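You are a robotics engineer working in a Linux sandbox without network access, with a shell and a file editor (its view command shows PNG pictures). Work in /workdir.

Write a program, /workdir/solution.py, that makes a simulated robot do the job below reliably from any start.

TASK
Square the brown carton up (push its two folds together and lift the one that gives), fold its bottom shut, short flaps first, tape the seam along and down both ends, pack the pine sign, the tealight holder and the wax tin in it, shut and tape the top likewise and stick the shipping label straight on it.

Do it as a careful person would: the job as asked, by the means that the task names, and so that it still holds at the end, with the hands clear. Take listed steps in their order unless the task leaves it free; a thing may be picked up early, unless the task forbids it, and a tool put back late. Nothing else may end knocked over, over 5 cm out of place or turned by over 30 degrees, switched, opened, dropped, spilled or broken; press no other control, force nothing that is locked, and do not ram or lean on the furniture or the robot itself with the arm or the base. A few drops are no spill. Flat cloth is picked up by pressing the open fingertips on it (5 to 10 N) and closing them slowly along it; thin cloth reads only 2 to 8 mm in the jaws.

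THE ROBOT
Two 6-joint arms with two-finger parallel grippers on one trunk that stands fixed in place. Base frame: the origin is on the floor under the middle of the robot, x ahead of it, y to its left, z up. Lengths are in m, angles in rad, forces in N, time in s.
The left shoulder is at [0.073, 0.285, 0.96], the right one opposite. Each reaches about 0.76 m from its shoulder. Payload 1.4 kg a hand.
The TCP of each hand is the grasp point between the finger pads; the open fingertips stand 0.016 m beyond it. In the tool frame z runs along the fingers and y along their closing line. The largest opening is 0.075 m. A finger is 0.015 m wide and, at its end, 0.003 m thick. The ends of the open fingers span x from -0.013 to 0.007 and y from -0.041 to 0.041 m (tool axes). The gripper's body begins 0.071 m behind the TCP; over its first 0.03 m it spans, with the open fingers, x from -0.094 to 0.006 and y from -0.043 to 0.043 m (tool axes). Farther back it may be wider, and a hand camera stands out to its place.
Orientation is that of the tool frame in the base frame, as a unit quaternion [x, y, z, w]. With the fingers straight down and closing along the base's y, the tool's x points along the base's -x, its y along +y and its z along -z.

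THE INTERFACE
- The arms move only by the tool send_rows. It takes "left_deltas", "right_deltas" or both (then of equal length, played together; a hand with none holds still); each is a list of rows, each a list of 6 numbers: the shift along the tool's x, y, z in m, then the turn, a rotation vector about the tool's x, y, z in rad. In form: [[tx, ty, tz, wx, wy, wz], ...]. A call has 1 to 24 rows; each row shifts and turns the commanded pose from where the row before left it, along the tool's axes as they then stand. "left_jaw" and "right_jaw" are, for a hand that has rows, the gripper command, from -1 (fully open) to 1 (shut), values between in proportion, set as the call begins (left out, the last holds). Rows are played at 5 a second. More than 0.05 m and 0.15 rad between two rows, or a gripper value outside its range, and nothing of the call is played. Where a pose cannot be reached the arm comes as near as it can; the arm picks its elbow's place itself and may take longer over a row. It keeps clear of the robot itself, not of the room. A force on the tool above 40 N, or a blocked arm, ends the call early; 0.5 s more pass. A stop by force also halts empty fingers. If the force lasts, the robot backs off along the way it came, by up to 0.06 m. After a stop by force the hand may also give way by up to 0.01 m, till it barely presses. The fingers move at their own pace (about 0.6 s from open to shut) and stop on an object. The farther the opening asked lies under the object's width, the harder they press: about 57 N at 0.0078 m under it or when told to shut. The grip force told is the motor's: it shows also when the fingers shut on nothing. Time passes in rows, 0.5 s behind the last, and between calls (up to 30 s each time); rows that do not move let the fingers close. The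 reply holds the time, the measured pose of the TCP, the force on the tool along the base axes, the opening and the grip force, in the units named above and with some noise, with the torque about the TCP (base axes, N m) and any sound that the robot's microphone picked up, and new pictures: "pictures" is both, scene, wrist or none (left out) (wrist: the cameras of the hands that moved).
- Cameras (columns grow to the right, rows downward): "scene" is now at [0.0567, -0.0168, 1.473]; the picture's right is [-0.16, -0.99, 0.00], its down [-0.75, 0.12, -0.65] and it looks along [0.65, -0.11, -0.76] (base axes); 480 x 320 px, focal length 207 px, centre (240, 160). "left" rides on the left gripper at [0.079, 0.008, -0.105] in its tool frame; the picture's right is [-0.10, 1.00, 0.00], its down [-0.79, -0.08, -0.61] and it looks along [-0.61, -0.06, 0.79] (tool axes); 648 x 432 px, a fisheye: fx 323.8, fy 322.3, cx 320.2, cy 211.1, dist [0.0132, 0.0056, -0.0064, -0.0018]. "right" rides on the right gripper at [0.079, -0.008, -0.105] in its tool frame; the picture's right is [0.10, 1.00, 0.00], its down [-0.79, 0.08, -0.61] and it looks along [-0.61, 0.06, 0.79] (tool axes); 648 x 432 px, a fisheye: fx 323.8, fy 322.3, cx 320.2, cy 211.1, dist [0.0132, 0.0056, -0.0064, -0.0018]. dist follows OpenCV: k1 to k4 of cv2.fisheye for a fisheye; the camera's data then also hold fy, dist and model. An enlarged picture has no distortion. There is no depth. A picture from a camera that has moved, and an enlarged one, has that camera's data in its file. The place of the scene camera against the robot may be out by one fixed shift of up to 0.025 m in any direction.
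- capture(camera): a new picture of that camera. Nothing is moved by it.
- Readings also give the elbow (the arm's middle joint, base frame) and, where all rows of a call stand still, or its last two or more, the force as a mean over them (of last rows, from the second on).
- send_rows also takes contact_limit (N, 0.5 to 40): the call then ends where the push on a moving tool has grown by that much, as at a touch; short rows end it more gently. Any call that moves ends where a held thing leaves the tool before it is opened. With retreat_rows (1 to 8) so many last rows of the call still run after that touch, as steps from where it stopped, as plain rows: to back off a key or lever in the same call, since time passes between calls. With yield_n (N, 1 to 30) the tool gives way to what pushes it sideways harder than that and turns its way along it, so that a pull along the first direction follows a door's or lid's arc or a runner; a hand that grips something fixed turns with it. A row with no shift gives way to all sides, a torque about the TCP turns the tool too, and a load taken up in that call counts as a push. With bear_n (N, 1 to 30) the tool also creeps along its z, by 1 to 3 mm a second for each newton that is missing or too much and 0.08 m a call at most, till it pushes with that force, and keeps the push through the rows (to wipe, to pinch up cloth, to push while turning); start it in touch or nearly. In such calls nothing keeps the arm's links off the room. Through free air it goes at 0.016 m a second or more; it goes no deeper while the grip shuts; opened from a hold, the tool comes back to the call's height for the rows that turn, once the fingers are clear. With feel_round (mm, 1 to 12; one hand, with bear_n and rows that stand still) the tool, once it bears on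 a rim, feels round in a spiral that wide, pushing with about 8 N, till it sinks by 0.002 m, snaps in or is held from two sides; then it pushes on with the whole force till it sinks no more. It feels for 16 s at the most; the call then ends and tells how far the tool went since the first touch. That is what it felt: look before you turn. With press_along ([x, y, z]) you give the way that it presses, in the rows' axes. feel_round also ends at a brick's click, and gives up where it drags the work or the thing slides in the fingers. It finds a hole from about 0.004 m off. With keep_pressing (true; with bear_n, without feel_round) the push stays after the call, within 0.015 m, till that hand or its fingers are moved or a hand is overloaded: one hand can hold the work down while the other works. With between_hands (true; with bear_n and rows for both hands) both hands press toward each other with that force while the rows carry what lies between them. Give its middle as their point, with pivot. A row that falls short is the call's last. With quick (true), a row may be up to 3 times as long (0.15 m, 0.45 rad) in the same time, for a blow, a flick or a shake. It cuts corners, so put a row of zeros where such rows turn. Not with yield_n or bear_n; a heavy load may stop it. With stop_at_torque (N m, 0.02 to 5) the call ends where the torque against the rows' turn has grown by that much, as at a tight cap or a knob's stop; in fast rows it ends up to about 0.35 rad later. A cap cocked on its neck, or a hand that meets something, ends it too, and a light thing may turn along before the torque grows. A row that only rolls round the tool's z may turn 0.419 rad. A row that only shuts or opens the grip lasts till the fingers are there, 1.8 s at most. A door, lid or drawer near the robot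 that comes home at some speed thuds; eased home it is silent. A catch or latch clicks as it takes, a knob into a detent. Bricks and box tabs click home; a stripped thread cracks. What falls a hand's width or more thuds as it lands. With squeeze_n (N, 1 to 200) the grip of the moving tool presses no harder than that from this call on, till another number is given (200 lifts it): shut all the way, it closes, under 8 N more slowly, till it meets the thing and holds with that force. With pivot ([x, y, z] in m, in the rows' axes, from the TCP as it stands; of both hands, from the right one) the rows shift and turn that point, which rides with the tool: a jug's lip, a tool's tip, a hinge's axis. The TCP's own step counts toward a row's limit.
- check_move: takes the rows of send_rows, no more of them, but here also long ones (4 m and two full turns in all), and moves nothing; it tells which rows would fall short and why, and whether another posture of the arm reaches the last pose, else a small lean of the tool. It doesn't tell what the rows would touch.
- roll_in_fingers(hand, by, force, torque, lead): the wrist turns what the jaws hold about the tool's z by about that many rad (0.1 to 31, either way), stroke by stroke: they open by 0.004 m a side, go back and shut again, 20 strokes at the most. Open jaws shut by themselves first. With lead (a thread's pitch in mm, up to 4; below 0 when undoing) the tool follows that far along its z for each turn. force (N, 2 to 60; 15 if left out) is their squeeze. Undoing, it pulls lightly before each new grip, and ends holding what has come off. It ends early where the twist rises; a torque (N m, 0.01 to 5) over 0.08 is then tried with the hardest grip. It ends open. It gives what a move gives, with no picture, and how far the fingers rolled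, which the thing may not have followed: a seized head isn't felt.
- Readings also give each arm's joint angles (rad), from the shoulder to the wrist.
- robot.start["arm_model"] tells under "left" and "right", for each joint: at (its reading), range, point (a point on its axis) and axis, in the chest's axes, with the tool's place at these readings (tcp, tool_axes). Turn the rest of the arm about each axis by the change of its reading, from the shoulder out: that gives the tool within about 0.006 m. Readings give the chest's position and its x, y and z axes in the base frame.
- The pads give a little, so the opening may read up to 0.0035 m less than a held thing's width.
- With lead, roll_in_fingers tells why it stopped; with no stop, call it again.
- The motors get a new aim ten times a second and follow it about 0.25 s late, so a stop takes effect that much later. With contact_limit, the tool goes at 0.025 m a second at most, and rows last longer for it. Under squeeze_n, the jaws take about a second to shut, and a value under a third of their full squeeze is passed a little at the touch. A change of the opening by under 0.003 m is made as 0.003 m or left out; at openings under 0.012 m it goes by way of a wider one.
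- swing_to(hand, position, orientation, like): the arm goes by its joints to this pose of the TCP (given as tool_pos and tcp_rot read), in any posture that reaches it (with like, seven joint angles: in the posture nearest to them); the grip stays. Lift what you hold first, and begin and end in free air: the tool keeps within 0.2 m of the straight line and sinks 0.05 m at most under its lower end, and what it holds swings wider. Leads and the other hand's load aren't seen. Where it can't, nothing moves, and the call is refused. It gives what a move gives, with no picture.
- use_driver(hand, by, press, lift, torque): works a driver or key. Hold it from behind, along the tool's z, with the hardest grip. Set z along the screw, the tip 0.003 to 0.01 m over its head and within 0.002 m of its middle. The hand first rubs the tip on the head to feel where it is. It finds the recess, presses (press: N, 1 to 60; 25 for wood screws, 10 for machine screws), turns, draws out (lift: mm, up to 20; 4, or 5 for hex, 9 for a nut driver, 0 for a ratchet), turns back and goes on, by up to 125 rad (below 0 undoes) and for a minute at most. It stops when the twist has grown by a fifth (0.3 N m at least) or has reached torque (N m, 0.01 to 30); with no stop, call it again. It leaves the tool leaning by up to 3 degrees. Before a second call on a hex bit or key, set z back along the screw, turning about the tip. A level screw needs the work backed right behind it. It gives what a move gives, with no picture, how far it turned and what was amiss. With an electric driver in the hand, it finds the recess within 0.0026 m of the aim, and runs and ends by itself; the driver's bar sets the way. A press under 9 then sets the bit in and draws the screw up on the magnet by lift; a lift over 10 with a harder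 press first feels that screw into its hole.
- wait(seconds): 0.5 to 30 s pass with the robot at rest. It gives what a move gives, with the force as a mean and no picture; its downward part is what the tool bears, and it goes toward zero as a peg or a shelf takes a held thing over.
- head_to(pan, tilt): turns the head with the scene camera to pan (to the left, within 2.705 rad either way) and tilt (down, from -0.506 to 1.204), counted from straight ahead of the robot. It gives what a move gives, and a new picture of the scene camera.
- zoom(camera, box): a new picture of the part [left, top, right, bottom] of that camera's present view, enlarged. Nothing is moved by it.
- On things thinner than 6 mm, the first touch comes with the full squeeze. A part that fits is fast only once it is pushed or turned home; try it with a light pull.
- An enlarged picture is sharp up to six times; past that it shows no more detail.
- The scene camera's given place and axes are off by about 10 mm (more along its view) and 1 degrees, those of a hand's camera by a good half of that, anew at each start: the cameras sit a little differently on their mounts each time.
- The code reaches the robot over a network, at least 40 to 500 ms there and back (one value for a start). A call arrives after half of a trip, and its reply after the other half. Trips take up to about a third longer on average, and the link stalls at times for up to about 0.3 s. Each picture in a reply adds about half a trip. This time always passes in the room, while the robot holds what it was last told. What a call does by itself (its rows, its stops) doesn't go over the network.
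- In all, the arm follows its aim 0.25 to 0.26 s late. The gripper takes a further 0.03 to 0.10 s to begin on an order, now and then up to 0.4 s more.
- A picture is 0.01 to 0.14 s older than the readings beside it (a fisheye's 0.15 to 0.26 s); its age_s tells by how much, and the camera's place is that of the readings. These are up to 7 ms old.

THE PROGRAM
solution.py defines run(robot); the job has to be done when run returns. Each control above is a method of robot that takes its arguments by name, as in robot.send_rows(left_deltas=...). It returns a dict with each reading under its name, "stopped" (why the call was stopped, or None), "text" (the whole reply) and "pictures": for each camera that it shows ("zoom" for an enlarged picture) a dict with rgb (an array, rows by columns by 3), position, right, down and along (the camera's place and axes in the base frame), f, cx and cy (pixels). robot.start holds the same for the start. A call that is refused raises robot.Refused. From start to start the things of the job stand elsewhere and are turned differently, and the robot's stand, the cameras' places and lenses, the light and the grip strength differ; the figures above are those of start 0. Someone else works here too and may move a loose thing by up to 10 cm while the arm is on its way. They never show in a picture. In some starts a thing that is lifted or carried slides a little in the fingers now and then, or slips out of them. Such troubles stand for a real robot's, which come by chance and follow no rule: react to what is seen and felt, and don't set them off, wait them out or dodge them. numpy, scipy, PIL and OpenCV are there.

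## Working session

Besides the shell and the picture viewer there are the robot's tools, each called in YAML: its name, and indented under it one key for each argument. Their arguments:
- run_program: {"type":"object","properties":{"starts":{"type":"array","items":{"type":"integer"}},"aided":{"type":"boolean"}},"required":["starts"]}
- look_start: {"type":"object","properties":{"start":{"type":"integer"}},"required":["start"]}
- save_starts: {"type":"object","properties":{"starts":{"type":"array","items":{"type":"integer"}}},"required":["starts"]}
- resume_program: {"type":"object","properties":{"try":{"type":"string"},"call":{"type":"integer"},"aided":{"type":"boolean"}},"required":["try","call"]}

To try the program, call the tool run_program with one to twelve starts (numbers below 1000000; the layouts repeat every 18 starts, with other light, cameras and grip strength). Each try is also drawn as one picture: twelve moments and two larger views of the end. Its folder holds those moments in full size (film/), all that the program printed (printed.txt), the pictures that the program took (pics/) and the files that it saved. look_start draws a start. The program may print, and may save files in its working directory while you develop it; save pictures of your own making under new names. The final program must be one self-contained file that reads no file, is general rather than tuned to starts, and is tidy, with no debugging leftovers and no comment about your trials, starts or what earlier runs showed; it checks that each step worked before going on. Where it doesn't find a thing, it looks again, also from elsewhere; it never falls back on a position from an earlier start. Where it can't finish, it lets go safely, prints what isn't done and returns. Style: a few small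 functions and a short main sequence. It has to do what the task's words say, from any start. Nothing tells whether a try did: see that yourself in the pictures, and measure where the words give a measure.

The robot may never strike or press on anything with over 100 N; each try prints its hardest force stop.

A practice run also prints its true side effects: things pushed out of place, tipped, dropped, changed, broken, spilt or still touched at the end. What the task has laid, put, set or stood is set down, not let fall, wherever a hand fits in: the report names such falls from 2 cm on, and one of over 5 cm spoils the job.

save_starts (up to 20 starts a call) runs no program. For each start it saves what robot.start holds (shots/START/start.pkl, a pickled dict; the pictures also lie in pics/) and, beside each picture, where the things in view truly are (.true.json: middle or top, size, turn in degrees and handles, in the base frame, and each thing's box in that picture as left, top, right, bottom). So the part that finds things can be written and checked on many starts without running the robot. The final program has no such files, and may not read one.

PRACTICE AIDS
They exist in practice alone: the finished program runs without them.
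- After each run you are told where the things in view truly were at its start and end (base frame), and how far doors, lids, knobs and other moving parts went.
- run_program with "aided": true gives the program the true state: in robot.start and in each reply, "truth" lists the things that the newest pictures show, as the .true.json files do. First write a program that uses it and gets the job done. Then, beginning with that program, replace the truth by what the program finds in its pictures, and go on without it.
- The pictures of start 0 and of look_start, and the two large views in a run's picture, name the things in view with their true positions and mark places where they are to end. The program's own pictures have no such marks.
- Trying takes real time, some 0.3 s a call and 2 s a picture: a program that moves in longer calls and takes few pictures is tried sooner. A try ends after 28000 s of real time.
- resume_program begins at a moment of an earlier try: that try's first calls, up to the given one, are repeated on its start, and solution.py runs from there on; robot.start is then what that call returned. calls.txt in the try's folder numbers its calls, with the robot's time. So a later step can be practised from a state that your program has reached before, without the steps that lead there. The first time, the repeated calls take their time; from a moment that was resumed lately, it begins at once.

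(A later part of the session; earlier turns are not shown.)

```bash
cd /workdir && cat src/d_find.py src/d_head.py
```

```text
# ---------------------------------------------------------------- finding the things

BLACK_BOARD, RED_BOARD = (0.33, 0.28, 0.015), (0.2, 0.26, 0.015)
LABEL_HEIGHT = BOARD + 0.075
PLATE_EDGE = np.array([0.156, -0.25, 0.893])
COLOURS = {'pine sign': 'wood', 'tealight holder': 'walnut', 'wax tin': 'green'}
MOUNT_SPREAD = 0.01


def standing(x, size, foot):
    return Block(np.array([x[0], x[1], foot + size[2] / 2]), yawed(x[2]), np.array(size) / 2)


def slab(size, foot):
    """The shape, by (x, y, yaw), of a block that stands at height foot."""
    return lambda x: (box_faces(standing(x, size, foot)), NOTHING)


def square(middle, axes, side):
    return np.array([(middle - axes @ [side / 2, side / 2, 0], side * axes[:, 0], side * axes[:, 1])])


def good_shape(name, foot):
    def shape(x):
        block = standing(x, GOODS[name], foot)
        top = block.middle + block.half[2] * UP
        if name == 'wax tin':
            return square(top, block.axes, 0.032), ring(top, block.axes, 0.028)
        return box_faces(block), ring(top, block.axes, 0.0204) if name == 'tealight holder' else NOTHING
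    return shape


def gun_shape(gun):
    def top(point, z):
        return gun.roller + gun.axes @ (point + z * UP)

    handle = box_faces(Block(top(np.array([-0.231, 0.033, 0]), 0), gun.axes, np.array([0.064, 0.01, 0.018])))
    rings = [ring(top(point, z), gun.axes, radius)
             for point, z, radius in ((ROLL, 0.026, 0.053), (ROLL, 0.026, 0.0375), (ROLL, 0.029, 0.0145), (ZERO, 0.0275, ROLLER))]
    return np.vstack([handle, square(top(ROLL, 0.026), gun.axes, 0.04)]), np.vstack(rings)


def lying_gun(x):
    """The gun on its board, by (x, y, yaw) of its roll."""
    return Gun(np.array([x[0], x[1], BOARD + 0.029]) - yawed(x[2]) @ ROLL, yawed(x[2]))


def leaflet(x):
    axes = yawed(x[2]) @ turn(LEFT, 35)
    return Block(on_table(x) + axes @ [0.1, 0, 0.156], axes, np.array([0.1, 0.214, 0.15]))


def leaflet_shape(x):
    return NO_FACES, sides(box_faces(leaflet(x))[3:4])


def plate_shape(x):
    return NO_FACES, np.array([(PLATE_EDGE, 0.35 * LEFT)])


def carton_of(box, x):
    return box._replace(foot=on_table(x), yaw=x[2], skew=x[3], flaps=tuple(x[4:]))


def carton_shape(box):
    """The carton's shape by (x, y, yaw, skew, four flaps)."""
    return lambda x: (carton_of(box, x).faces(), NOTHING)


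def carton_numbers(box):
    return np.array([*box.foot[:2], box.yaw, box.skew, *box.flaps])


def fit(view, shape, colour, guess, reach, swing):
    """(x, y, yaw) of a thing of a known shape and colour."""
    paint = view.paint(colour)
    x = view.search(shape, np.array(guess, float), paint, reach, swing, max(0.004, reach / 8))[0]
    x = view.search(shape, x, paint, max(0.006, reach / 8), min(swing, 4), 0.003, 2)[0]
    return view.refine(shape, x, [0.01, 0.01, 3])


def fit_carton(view, box, reach=0.024, swing=10):
    """The carton near a guess."""
    shape, paint = carton_shape(box), view.paint('card')

    def varied(x, index, values):
        return [np.concatenate([x[:index], [value], x[index + 1:]]) for value in values]

    x = view.search(shape, carton_numbers(box), paint, reach, swing, 0.008 if reach < 0.05 else 0.012)[0]
    if box.turns == LYING:
        tries = varied(x, 3, [skew for skew in (FLAT, 13, 22, 32, 43, 54, 65, 75, 83, 90, 98, 108) if abs(skew - box.skew) < 25])
        x = max((view.search(shape, t, paint, 0.016, 0) for t in tries), key=lambda found: found[1])[0]
    elif box.turns != LYING_TAPED:
        for index in range(4, 8):
            tries = varied(x, index, (-12, 0, 12, 25, 40, 55, 70, 80, 90, 100, 112))
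            x = max(tries, key=lambda t: view.match(Sketch(shape(t), view.eye, 0.012), paint, 5)[0])
    x = view.search(shape, x, paint, 0.008, 4, 0.004, 2)[0]
    loose = [box.turns in (LYING, BOTTOM_UP) and x[3] > FLAT] + [box.turns in (BOTTOM_UP, UPRIGHT)] * 4
    spread = [0.01, 0.01, 3, *np.where(loose, 4, 1e-3)]
    x = view.refine(shape, x, spread)
    if box.turns == LYING and x[3] > 50:
        tries = [t + np.pad(0.15 * (cos(t[3]) - cos(x[3])) * yawed(x[2])[:2, 1], (0, 6)) for t in varied(x, 3, np.add.outer([x[3], 180 - x[3]], np.arange(-9, 10, 1.5)).flat)]
        x = view.refine(shape, max(tries, key=lambda t: view.match(Sketch(shape(t), view.eye), paint, 1)[0]), spread, (2,))
    return carton_of(box, x)


def fit_held_gun(view, gun, grip):
    """The gun near a guess, which is off mainly by a turn about the grip."""
    def turned(x):
        spin = Rot.from_rotvec(x[3:]).as_matrix()
        return Gun(grip + x[:3] + spin @ (gun.roller - grip), spin @ gun.axes)

    def shape(x):
        return gun_shape(turned(x))

    paint, swings = view.paint('red'), np.arange(-0.2, 0.21, 0.05)
    tries = [np.concatenate([ZERO, gun.axes @ [0, a, b]]) for a in swings for b in swings[2:-2]]
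    x = max(tries, key=lambda x: view.match(Sketch(shape(x), view.eye), paint, 5)[0])
    return turned(view.refine(shape, x, [0.003, 0.003, 0.003, 0.05, 0.05, 0.05]))


def fingertip(view, tip, way):
    """Where the shut fingers end in a picture: at the last grey along their way."""
    pixel, ahead = view.project(tip), unit(view.project(tip + 0.01 * way) - view.project(tip))
    scale = view.focal / norm(tip - view.eye)
    grey = np.argwhere(cv2.morphologyEx((view.colour('grey') > 0.5).astype(np.uint8), cv2.MORPH_OPEN, np.ones((3, 3))))[:, ::-1]
    grey = grey[norm(grey - pixel) < 0.04 * scale]
    if len(grey) < 30:
        return None
    reach = (grey - pixel) @ ahead
    return grey[reach > reach.max() - 0.002 * scale].mean(0) if reach.max() < 0.032 * scale else None


def plate_offset(view):
    """How far ahead of its place the edge of the robot's own plate seems to lie."""
    offsets = np.arange(-0.05, 0.05, 0.001)
    grid = PLATE_EDGE + offsets[:, None, None] * AHEAD + np.linspace(0, 0.35, 30)[:, None] * LEFT
    return offsets[np.cumsum(view.sample(view.colour('grey'), view.project(grid)).mean(1) - 0.6).argmax()]


def table_edge(view, middle):
    xs = np.arange(0.19, 0.5, 0.004)
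    grid = on_table([0, middle[1]]) + xs[:, None, None] * AHEAD + np.linspace(-0.2, 0.2, 30)[:, None] * LEFT
    return xs[np.cumsum(view.sample(view.colour('wood'), view.project(grid)).mean(1) - 0.7).argmin()]


def calibrate(sights, mount):
    """The camera's mount that fits best to things of known size and height; a sight is (view, shape, (x, y, yaw))."""
    numbers = np.concatenate([mount / MOUNT_SPREAD, np.zeros(3 * len(sights))])

    def shapes(numbers):
        for (view, shape, x), change in zip(sights, numbers[6:].reshape(-1, 3)):
            view.remount(numbers[:6] * MOUNT_SPREAD)
            yield view, shape(x + change * [0.05, 0.05, 5])

    for reach in (6, 5, 4, 3, 2, 2):
        misses = [view.sightings(shape, reach, 0.008) for view, shape in shapes(numbers)]
        numbers = adjust(lambda numbers: np.concatenate([miss(shape) for miss, (_, shape) in zip(misses, shapes(numbers))]), numbers)
    return numbers[:6] * MOUNT_SPREAD


class Eyes:
    """The head camera, and what is known of the things on the table."""

    def __init__(self, robot, arms):
        self.robot, self.arms, self.things = robot, arms, arms.things
        self.mount, self.whole, self.box, self.site, self.table_edge = np.zeros(6), None, None, None, None
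        self.lying_gun, self.may_have_turns = None, {LYING}

    def hidden(self, with_load=True):
        return np.vstack([self.arms.body(hand)[:None if with_load else BODY_BALLS] for hand in SIDE])

    def overview(self):
        self.whole = View(self.robot.head_to(pan=0, tilt=1.0)['pictures']['scene'], self.mount, None, self.hidden())
        return self.whole

    def look(self, point, size, with_load=True):
        """An enlarged picture that reaches size up and down from a point."""
        half = min(160, size * self.whole.focal / ((point - self.whole.eye) @ self.whole.axes[:, 2])) * np.array([1.5, 1])
        middle = np.clip(self.whole.project(point), half, [480, 320] - half)
        reply = self.robot.zoom(camera='scene', box=[int(v) for v in (*(middle - half), *(middle + half))])
        return View(reply['pictures']['zoom'], self.mount, self.whole, self.hidden(with_load))

    def board(self, name, size, colour, near, swing):
        middle = self.whole.peak(colour, BOARD, 0.22, near, (0.28, 0.32))
        view, shape = self.look(middle, 0.24), slab(size, TABLE)
        x = fit(view, shape, colour, [*middle[:2], 0], 0.08, swing)
        expect(view.quality(shape(x), colour)[1] > 0.08, f'the {name} is not found')
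        self.things[name] = standing(x, size, TABLE)
        return view, shape, x

    def take_stock(self):
        """Find everything anew; gives the sights that the camera can be checked by."""
        self.overview()
        sights = [self.board('black board', BLACK_BOARD, 'black', (0.5, 0.38), 30),
                  self.board('red board', RED_BOARD, 'maroon', (0.45, -0.4), 90),
                  self.find_carton(self.whole.peak('card', TABLE + 0.03, 0.25, (0.42, 0), (0.25, 0.4)))]
        middle, board = self.box.middle, self.things['black board']
        self.things['feeder'] = Block(board.middle + board.axes @ [0.083, 0.072, 0.045], board.axes, np.array([0.069, 0.06, 0.0375]))
        self.things['leaflet'] = leaflet(fit(self.whole, leaflet_shape, 'grey', [middle[0] + 0.2, middle[1], 0], 0.13, 5))
        self.table_edge = table_edge(self.whole, middle)
        return sights

    def survey(self):
        """Find the things, and how the camera sits: by the things' sizes, the robot's own plate and its fingertips."""
        self.mount[0] -= plate_offset(self.overview())
        self.mount = calibrate(self.take_stock() + [(self.whole, plate_shape, ZERO)], self.mount)
        self.whole.remount(self.mount)
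        self.gun()
        self.mount[:2] += self.fingertip_offset()[:2] * [0.5, 1]
        self.arms.park()
        self.take_stock()

    def fingertip_offset(self):
        middle, offsets = np.array([np.clip(self.box.foot[0] - 0.03, 0.33, 0.44), self.box.middle[1], TABLE + 0.1]), []

        def pose(hand, tilt, toward):
            return Pose(middle + 0.04 * SIDE[hand] * LEFT, leaning(hand, self.box._replace(yaw=0), tilt, toward, 180))

        self.arms.travel(opening=0, **{hand: pose(hand, *best(lambda *style: min(0.03, self.arms.room(**{hand: [pose(hand, *style)]})),
                                                               (25, 33, 41), (45, 60, 75))) for hand in SIDE})
        self.arms.grip(left=0, right=0)
        view = self.look(middle, 0.09)
        for hand in SIDE:
            tip = self.arms.where(hand)
            pixel = fingertip(view, tip, self.arms.reading(hand)[1][:, 2])
            offsets += [] if pixel is None else [tip - view.at_height(pixel, tip[2])]
        return np.mean(offsets or [ZERO], 0)

    def foresee(self, **changes):
        self.box = self.box._replace(**changes)
        self.things['carton'] = self.box.block()

    def shows_carton(self, view, box):
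        shown, edges, colour = view.quality((box.faces(), NOTHING), 'card')
        return shown > 0.25 and edges > 0.13 and colour > 0.25

    def carton(self, **changes):
        """The carton, looked for where it should be after the given changes, and then around there."""
        self.foresee(**changes)
        view = self.look(self.box.block().middle, 0.19)
        box = fit_carton(view, self.box)
        if self.shows_carton(view, box):
            self.foresee(**box._asdict())
        else:
            self.find_carton(self.box.middle)
        self.may_have_turns = {self.box.turns}
        return self.box

    def find_carton(self, middle):
        """Look for the carton in a wide picture, in each of the ways that it may lie."""
        view, found = self.look(middle, 0.27), []
        for turns in self.may_have_turns:
            for skew in (FLAT, 32, 54, 83) if turns == LYING else (90,):
                guess = Carton(on_table(middle), 0, turns, skew, self.box.flaps if self.box and self.box.turns == turns else (0,) * 4)
                found.append(fit_carton(view, guess._replace(foot=2 * guess.foot - on_table(guess.middle)), 0.11, 40))
        box = max(found, key=lambda box: view.merit((box.faces(), NOTHING), 'card'))
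        expect(self.shows_carton(view, box), 'the carton is not found')
        self.box = box
        self.foresee()
        return view, lambda x: (box._replace(foot=on_table(x), yaw=x[2], skew=FLAT).faces(), NOTHING), carton_numbers(box)[:3]

    def foresee_gun(self, gun):
        self.lying_gun, self.things['gun'] = gun, gun.block()

    def gun(self):
        """The lying gun, looked for where it should be and by its red hub."""
        def shape(x):
            return gun_shape(lying_gun(x))

        board = self.things['black board'].middle
        view = self.look(board, 0.22)
        found = [fit(view, shape, 'red', [*view.peak('red', BOARD + 0.055, 0.075, board, (0.28, 0.28))[:2], 0], 0.009, 180)]
        if self.lying_gun:
            roll = self.lying_gun.roller + self.lying_gun.axes @ ROLL
            known = np.array([*roll[:2], yaw_of(self.lying_gun.axes[:, 0])])
            found += [known, fit(view, shape, 'red', known, 0.012, 5)]
        x = max(found, key=lambda x: view.merit(shape(x), 'red'))
        expect(view.quality(shape(x), 'red')[1] > 0.14, 'the tape gun is not found')
        self.foresee_gun(lying_gun(x))
        return self.lying_gun

    def held_gun(self, guess):
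        view = self.look(guess.roller + guess.axes @ [-0.1, 0.03, 0], 0.14, with_load=False)
        gun = fit_held_gun(view, guess, self.arms.where('left', ZERO))
        expect(view.quality(gun_shape(gun), 'red')[1] > 0.1, 'the tape gun is not seen in the hand')
        return gun
```

```bash
cd /workdir && cat src/e_square.py src/f_turn.py
```

```text
# ---------------------------------------------------------------- squaring up


def aimed(box, ahead=0, aside=0, spin=0):
    """Fingers down, then pointed ahead and to the left by so many degrees."""
    return box.axes @ turn(AHEAD, aside) @ turn(LEFT, -ahead) @ down(spin)


def approach(arms, look, poses, **how):
    """Bring hands to their poses before a thing, and follow it if it has been moved meanwhile."""
    thing = look()
    for _ in range(4):
        goals = poses(thing)
        arms.travel(**goals, **how)
        thing = look()
        if all(norm(pose.point - goals[hand].point) < 0.012 for hand, pose in poses(thing).items()):
            return thing
    raise Trouble('it does not stay in its place')


def board_gaps(arms, box):
    corners = box.corners() * [1, 1, 0] + (TABLE + 0.007) * UP
    return [arms.things[name].gap(corners).min() for name in ('black board', 'red board', 'leaflet')]


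def pin(box, style, inward, height):
    """The left fingertips at the carton's near (side 1) or far edge, where the lower layer stands out a little.
    They come inward by a swing about the shoulder, which keeps their height."""
    side, lean, aside = style
    arm = box.foot + 0.04 * box.along - 0.1255 * side * box.across - shoulder('left')
    swing = yawed(np.degrees(inward / (np.cross(UP, arm) @ box.across)) * side)
    return Pose(shoulder('left') + swing @ arm + height * UP, swing @ aimed(box, side * lean, aside, -90))


def pin_style(arms, eyes, box):
    """The best way to pin the carton where it lies, and the room that it leaves."""
    def room(*style):
        poses = [pin(box, style, inward, 0.005) for inward in (-0.022, 0.01)]
        on_top = pin(box, style, -0.014, 0).point[0] - eyes.table_edge
        return min(0.01, on_top, arms.room(['carton'], left=poses)) - 0.0002 * (14 - style[1])

    style = best(room, (1, -1), (14, 8), (-5, -20))
    return style, room(*style)


def flat_place(arms, eyes, box):
    def at(x, y):
        return box._replace(foot=on_table([x, y]), yaw=0)

    def merit(x):
        return pin_style(arms, eyes, at(x, 0.02))[1] + min(board_gaps(arms, at(x, 0.02))[2], 0.03) - 0.02 * abs(x - 0.39)

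    x, = best(merit, max(0.315, eyes.table_edge + 0.1) + np.arange(0, 0.13, 0.01))
    return at(x, *best(lambda y: min(*board_gaps(arms, at(x, y))[:2], 0.03) - 0.05 * abs(y - 0.03), np.arange(-0.1, 0.2, 0.005)))


def lay_out(arms, eyes):
    """Drag the flat carton to where there is room beside both folds and at one of its open edges."""
    def hands(box, height=0.0, force=0.0):
        axes = {hand: aimed(box, np.interp(box.foot[0], [0.33, 0.45], [3, 18]), -15 * SIDE[hand]) for hand in SIDE}
        return {hand: Pose(box.foot + ahead * box.across + s * box.along + (0.008 + height) * UP, axes[hand], -force * UP)
                for hand, s in (('left', 0.05), ('right', -0.2))}

    box = eyes.box
    goal = flat_place(arms, eyes, box)
    ahead = max(0, 0.335 - min(box.foot[0], goal.foot[0]))
    for _ in range(4):
        if (norm(box.foot - goal.foot) < 0.03 and abs(box.yaw) < 5 and min(board_gaps(arms, box)) > min(board_gaps(arms, goal)) - 0.01
                and pin_style(arms, eyes, box)[1] > 0.001):
            return
        box = approach(arms, eyes.carton, lambda box: hands(box, 0.035), opening=0)
        arms.move(step=0.012, rest=1, **in_step(hands(box), hands(box, 0, 8), hands(goal, 0, 8)))
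        for _ in range(2):
            for hand in SIDE:
                arms.trim(hand, AHEAD, LEFT)
            arms.move(rest=1, **hands(goal, 0, 8))
        arms.move(step=0.015, **in_step(hands(goal, 0, 2), hands(goal, 0.05)))
        box = eyes.carton(foot=goal.foot, yaw=0)


def pin_lower_layer(arms, eyes, style):
    """Bring the fingertips over the lower layer till they meet the upper one, and press down there."""
    hover = 0.0055
    for _ in range(4):
        box = eyes.carton()
        arms.move(step=0.008, rest=1, left=[pin(box, style, -0.015, height) for height in (0.02, -0.008)])
        floor, height = arms.where('left')[2], -0.005
        for _ in range(10):
            short = floor + hover - arms.where('left')[2]
            if short < 0.0007:
                break
            height += min(short, 0.003)
            arms.move(left=pin(box, style, -0.015, height))
        arms.move(rest=1, left=[pin(box, style, inward, height) for inward in np.linspace(-0.015, 0.007, 8)])
        came_at = arms.where('left')[2] - floor
        arms.move(step=0.003, rest=2, left=[pin(box, style, 0.009, height - 0.008), pin(box, style, 0.009, floor - TABLE + CARD).pushing(-16 * UP)])
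        rests_at = arms.where('left')[2] - floor  # DEV log(arms, 'came %.4f rests %.4f' % (came_at, rests_at))
        if 0.001 < rests_at < 0.0055:
            return eyes.carton()
        hover = np.clip(came_at + (0.0015 if rests_at < 0.003 else -0.002), 0.0045, 0.008)
        arms.move(step=0.01, left=[pin(box, style, 0.006, 0.012), pin(box, style, -0.005, 0.02)])
    raise Trouble('the lower layer is not pinned')


def loosen(arms, eyes):
    """Start the stiff folds: hold the lower layer down, and push the fold that gives up toward that finger."""
    def finger(box, skew, out=0.0, height=0.0):
        under = 0.006 * (sin(skew) * box.along + cos(skew) * UP)
        return Pose(box.fold(skew) - 0.07 * style[0] * box.across - under - out * box.along + height * UP, aimed(box, 4, 30))

    def push(skew, force, press=0.0):
        pose = finger(box, skew, 0, floor)
        way = unit(held.point - pose.point)
        return dict(left=held.pushing(-18 * UP - 0.6 * force * way * [1, 1, 0]), right=pose.pushing(force * way - press * UP))

    style = pin_style(arms, eyes, eyes.box)[0]
    approach(arms, eyes.carton, lambda box: dict(left=pin(box, style, -0.015, 0.03), right=finger(box, 0, 0.02, 0.035)), opening=0)
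    box = pin_lower_layer(arms, eyes, style)
    held = Pose(arms.where('left'), arms.aim('left').axes)
    arms.move(step=0.006, rest=1, right=[finger(box, 0, 0.012, height) for height in (0.025, -0.005)])
    floor = arms.where('right')[2] - TABLE
    arms.move(step=0.004, rest=1, right=[finger(box, 1, 0.012, floor + 0.002), finger(box, 1, -0.004, floor + 0.001)])
    arms.move(step=0.006, rest=2, **in_step(push(1, 2, 2), push(1, 8, 3)))
    for stage in ((10, 11), (17, 14), (24, 15), (31, 15)):
        arms.move(step=0.006, rest=2, **push(*stage))
        if norm(arms.lag('right')) > 0.035:
            break
    arms.move(rest=6, **{hand: arms.aim(hand) for hand in SIDE})
    arms.move(step=0.01, **in_step(push(18, 6), push(8, 1)))
    arms.move(step=0.015, left=[held, pin(box, style, -0.005, 0.06)], right=[finger(box, 0, 0.025, z) for z in (0.02, 0.05)])
    eyes.foresee(skew=FLAT)


def push_folds(arms, eyes):
    """Push the two folds together and lift the one that gives, till the carton leans the other way."""
    def hands(box, skew, force=0.0, lean=0.0, out=0.0, height=0.0):
        foot = box.foot - 0.012 * box.across
        fixed, gives = foot + HALF_LENGTH * box.along, box._replace(foot=foot).fold(skew)
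        way = unit(gives - fixed)
        left = fixed + (0.003 + out) * box.along + (floor['left'] + 0.001 + height) * UP
        right = gives - (0.009 + out) * box.along + (floor['right'] + height - 0.15 * sin(bite) - CARD) * UP
        return dict(left=Pose(left, aimed(box, ahead, -lean), force * way * [1, 1, 0.3]),
                    right=Pose(right, aimed(box, ahead, np.interp(skew, [10, 70], [10, 0])), -force * way))

    def push(*stages, rest=1):
        arms.move(step=0.008, rest=rest, **in_step(*(hands(box, *stage) for stage in stages)))

    box, floor = eyes.box, dict.fromkeys(SIDE, 0.0)
    bite, ahead = min(box.skew, 8), np.interp(box.foot[0], [0.35, 0.47], [5, 20])
    box = approach(arms, eyes.carton, lambda box: hands(box, box.skew, 0, 0, 0.014, 0.035), opening=0)
    arms.move(step=0.005, rest=1, **hands(box, bite, 0, 0, 0.014, -0.008))
    floor = {hand: arms.where(hand)[2] - TABLE for hand in SIDE}
    push((box.skew, 0, 0, 0.014, 0.003), (box.skew, 0, 0, -0.004, 0.002), rest=2)
    for stage in ((box.skew, 8), (12, 12), (28, 12), (45, 11)):
        push((max(stage[0], box.skew), stage[1]), rest=2)
    box = eyes.carton(skew=45)
    expect(box.skew > 28, 'the carton does not open')
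    push((60, 8, 3))
    box = box._replace(foot=box.foot + min(0, -0.09 - box.foot[1]) * box.along)
    push((62, 6, 8))
    box = eyes.carton(foot=box.foot + arms.lag('right') * [0, -1, 0], skew=62)
    floor['left'] = arms.where('left')[2] - TABLE
    push((65, 6, 10), (78, 5, 25), (90, 4, 35), (100, 4, 42), (110, 4, 50), (124, 4, 55), rest=15)
    arms.move(step=0.012, **in_step(*(hands(box, skew, 0, 45) for skew in (105, 90, 75, 60)), hands(box, 60, 0, 45, 0.03, 0.05)))
    eyes.foresee(skew=75)


def press_over(arms, eyes):
    """Lean the carton over as far as its folds go, from where it springs back to square."""
    def finger(box, skew, height=0.0, force=0.0):
        moment = 0.55 * np.clip((skew - box.skew) / 48, 0, 1)
        push = (moment / 0.15 + force * cos(skew)) / sin(skew) * box.along - force * UP
        return Pose(box.fold(skew) + 0.025 * box.along + (CARD + height) * UP, aimed(box, 8, 5), push if force else ZERO)

    def stop(box, out=0.0, height=0.0, force=0.0):
        return Pose(box.foot + (HALF_LENGTH + CARD + out) * box.along + (0.006 + height) * UP, aimed(box, 10, -48), -force * box.along)

    box = approach(arms, eyes.carton, lambda box: dict(left=stop(box, 0.02, 0.02), right=finger(box, box.skew, 0.03)), opening=0)
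    arms.move(step=0.005, rest=1, left=stop(box, 0.002), right=finger(box, box.skew, -0.006))
    height = (arms.where('right') - finger(box, box.skew).point)[2]
    arms.move(step=0.007, **in_step(*(dict(left=stop(box, 0, 0, 2), right=finger(box, skew, height, 6)) for skew in np.linspace(box.skew, 105, 4))))
    arms.move(step=0.015, left=[stop(box, 0.05, 0.02), stop(box, 0.11, 0.05)])
    arms.move(step=0.007, rest=10, right=[finger(box, skew, height, 6) for skew in (115, 127, 139)])
    arms.move(step=0.01, right=[finger(box, skew, height, 5) for skew in (125, 112, 104)] + [finger(box, 98, height), finger(box, 98, 0.05)])
    eyes.foresee(skew=90)


def square_up(arms, eyes):
    for _ in range(6):
        skew = eyes.carton().skew
        if abs(skew - 90) < 4:
            return
        if skew < 15:
            lay_out(arms, eyes)
            loosen(arms, eyes)
        (push_folds if skew < 55 else press_over)(arms, eyes)
    raise Trouble('the carton is not square')


# ---------------------------------------------------------------- moving and tipping the carton


def leaning(hand, box, tilt, toward, spin=0):
    """Fingers at the hand's end of the carton: tilted from level toward ahead (0) or down (90), and spun about their length."""
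    inward, lean = -SIDE[hand] * box.along, cos(toward) * box.across - sin(toward) * UP
    return frame(cos(tilt) * inward + sin(tilt) * lean, lean) @ yawed(spin)


def on_end(hand, box, point, style, out=0.0, force=0.0):
    """Fingertips on the end wall, across from a point in the carton's middle plane."""
    axes, outward = leaning(hand, box, *style), SIDE[hand] * box.along
    edge = np.array([np.interp(outward @ axes[:, 0], [-0.1, 0.1], [0.005, -0.011]), 0, 0.015])
    return Pose(point + (HALF_LENGTH + CARD + out) * outward, axes, -force * outward + min(force, 0.4) * UP, edge)


def slide(arms, eyes, foot, yaw, near=0.015, straight=4):
    """Take the carton between the fingertips and slide it to a place."""
    def hand_at(hand, box, style, out=0.0, force=0.0, height=0.0):
        rise = {BOTTOM_UP: -0.015, UPRIGHT: 0.015}.get(box.turns, 0)
        return on_end(hand, box, box.middle + (rise + height) * UP, style, out, force)

    def hands(box, *how):
        return {hand: hand_at(hand, box, styles[hand], *how) for hand in SIDE}

    for _ in range(4):
        box = eyes.carton()
        if norm(box.foot - foot) < near and abs(box.yaw - yaw) < straight:
            return
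        goal = box._replace(foot=foot, yaw=yaw)
        styles = {hand: best(lambda *style: min(0.03, arms.room(['carton'], **{hand: [hand_at(hand, b, style, 0.02) for b in (box, goal)]})),
                             (42, 50), (70, 50, 85, 35), (0, 180)) for hand in SIDE}
        box = approach(arms, eyes.carton, lambda box: hands(box, 0.03, 0, 0.01), opening=0)
        arms.move(step=0.008, **in_step(hands(box, -0.002), hands(box, 0, 6)))
        way = [box._replace(foot=box.foot + k * (foot - box.foot), yaw=box.yaw + k * (yaw - box.yaw)) for k in (0.33, 0.67, 1)]
        arms.move(step=0.015, rest=1, **in_step(*(hands(b, 0, 6) for b in way)))
        for hand in SIDE:
            arms.trim(hand, goal.across)
        arms.move(rest=1, **hands(goal, 0, 6))
        arms.move(step=0.01, **in_step(hands(goal), hands(goal, 0.035, 0, 0.015)))
        eyes.foresee(foot=foot, yaw=yaw)
    raise Trouble('the carton does not stay where it is slid to')


TIP_GRIP = {LYING: -0.028, BOTTOM_UP: -0.035, LYING_TAPED: -0.028}
TIP_RISES = {LYING: (0.01, 0.02, 0.03), BOTTOM_UP: (0,), LYING_TAPED: (0.01, 0.02, 0.03)}


def tip(arms, eyes, foot):
    """Lift the carton by its ends and give it a quarter turn; the right fingers are open for leverage."""
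    def hand_at(hand, box, rise, style, angle, lift=0.0, out=0.0, force=0.0):
        after, k = box._replace(turns=box.turns + 1, foot=foot, yaw=0), min(1, angle / 90)
        now = box._replace(foot=box.foot + k * (foot - box.foot), yaw=(1 - k) * box.yaw)
        height = (after.middle[2] - TABLE) * sin(90 * k) + (box.middle[2] - TABLE) * cos(90 * k) + lift
        grip = now.axes @ turn(LEFT, 90 * k) @ [TIP_GRIP[box.turns], 0, rise]
        return on_end(hand, now, now.foot + height * UP + grip, np.add(style, [0, angle, 0]), out, force)

    def hands(box, *how):
        return {hand: hand_at(hand, box, rise, styles[hand], *how) for hand in SIDE}

    def room(hand, rise, style):
        way = [hand_at(hand, box, rise, style, *how) for how in ((0, 0, 0.025), (0, 0), (30, 0.02), (60, 0.02), (95, 0), (90, 0, 0.025))]
        return min(0.012, arms.room(['carton'], opening, **{hand: way}))

    def best_styles(rise):
        return {hand: best(lambda *style: room(hand, rise, style), (16, 20), (20, 10, 30, 0), (180, 0)) for hand in SIDE}

    box, opening = eyes.carton(), {'left': 0, 'right': 0.05}
    rise, = best(lambda rise: min(room(hand, rise, style) for hand, style in best_styles(rise).items()), TIP_RISES[box.turns])
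    styles = best_styles(rise)  # DEV print(rise, styles, [round(room(h, rise, styles[h]), 3) for h in SIDE])
    box = approach(arms, eyes.carton, lambda box: hands(box, 0, 0.005, 0.03), opening=opening)
    arms.move(step=0.008, rest=1, **hands(box, 0, 0, 0.012))
    for hand in SIDE:
        arms.trim(hand, box.across, UP)
    arms.move(step=0.006, rest=3, **in_step(hands(box, 0, 0, -0.004), hands(box, 0, 0, 0, 13)))
    arms.move(step=0.008, **in_step(*(hands(box, angle, 0.025, 0, 13) for angle in (0, 10))))
    arms.move(step=0.012, **in_step(*(hands(box, angle, 0.025, 0, 13) for angle in (22, 35, 50, 65, 80, 95))))
    arms.move(step=0.005, rest=1, **hands(box, 92, -0.004, 0, 13))
    arms.move(step=0.008, **in_step(hands(box, 90), hands(box, 90, 0.005, 0.03)))
    eyes.may_have_turns = {box.turns, box.turns + 1}
    eyes.foresee(foot=foot, yaw=0, turns=box.turns + 1, flaps=(0, 0, 0, 0))


def turn_to(arms, eyes, turns):
    for _ in range(6):
        if eyes.carton().turns == turns:
            return
        slide(arms, eyes, eyes.site, 0, 0.03, 8)
        tip(arms, eyes, eyes.site)
    raise Trouble('the carton does not turn over')


def choose_site(arms, box):
    """Where the carton is to stand: in easy reach, clear of the leaflet, and with room for the right hand."""
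    def merit(x, y):
        black, red, leaflet = np.min([board_gaps(arms, Carton(on_table([x, y]), yaw, UPRIGHT, 90, [0] * 4)) for yaw in (0, TAPING_YAW)], 0)
        return min(black, 0.02) + 2 * min(leaflet, 0.03) + 0.1 * min(red, 0.15) - 0.2 * abs(y - 0.03) - 0.1 * abs(x - 0.38)

    nearest = max(0.32, box.corners()[:, 0].min() + 0.085)
    return on_table(best(merit, nearest + np.arange(0, 0.07, 0.01), np.arange(-0.08, 0.12, 0.01)))
```

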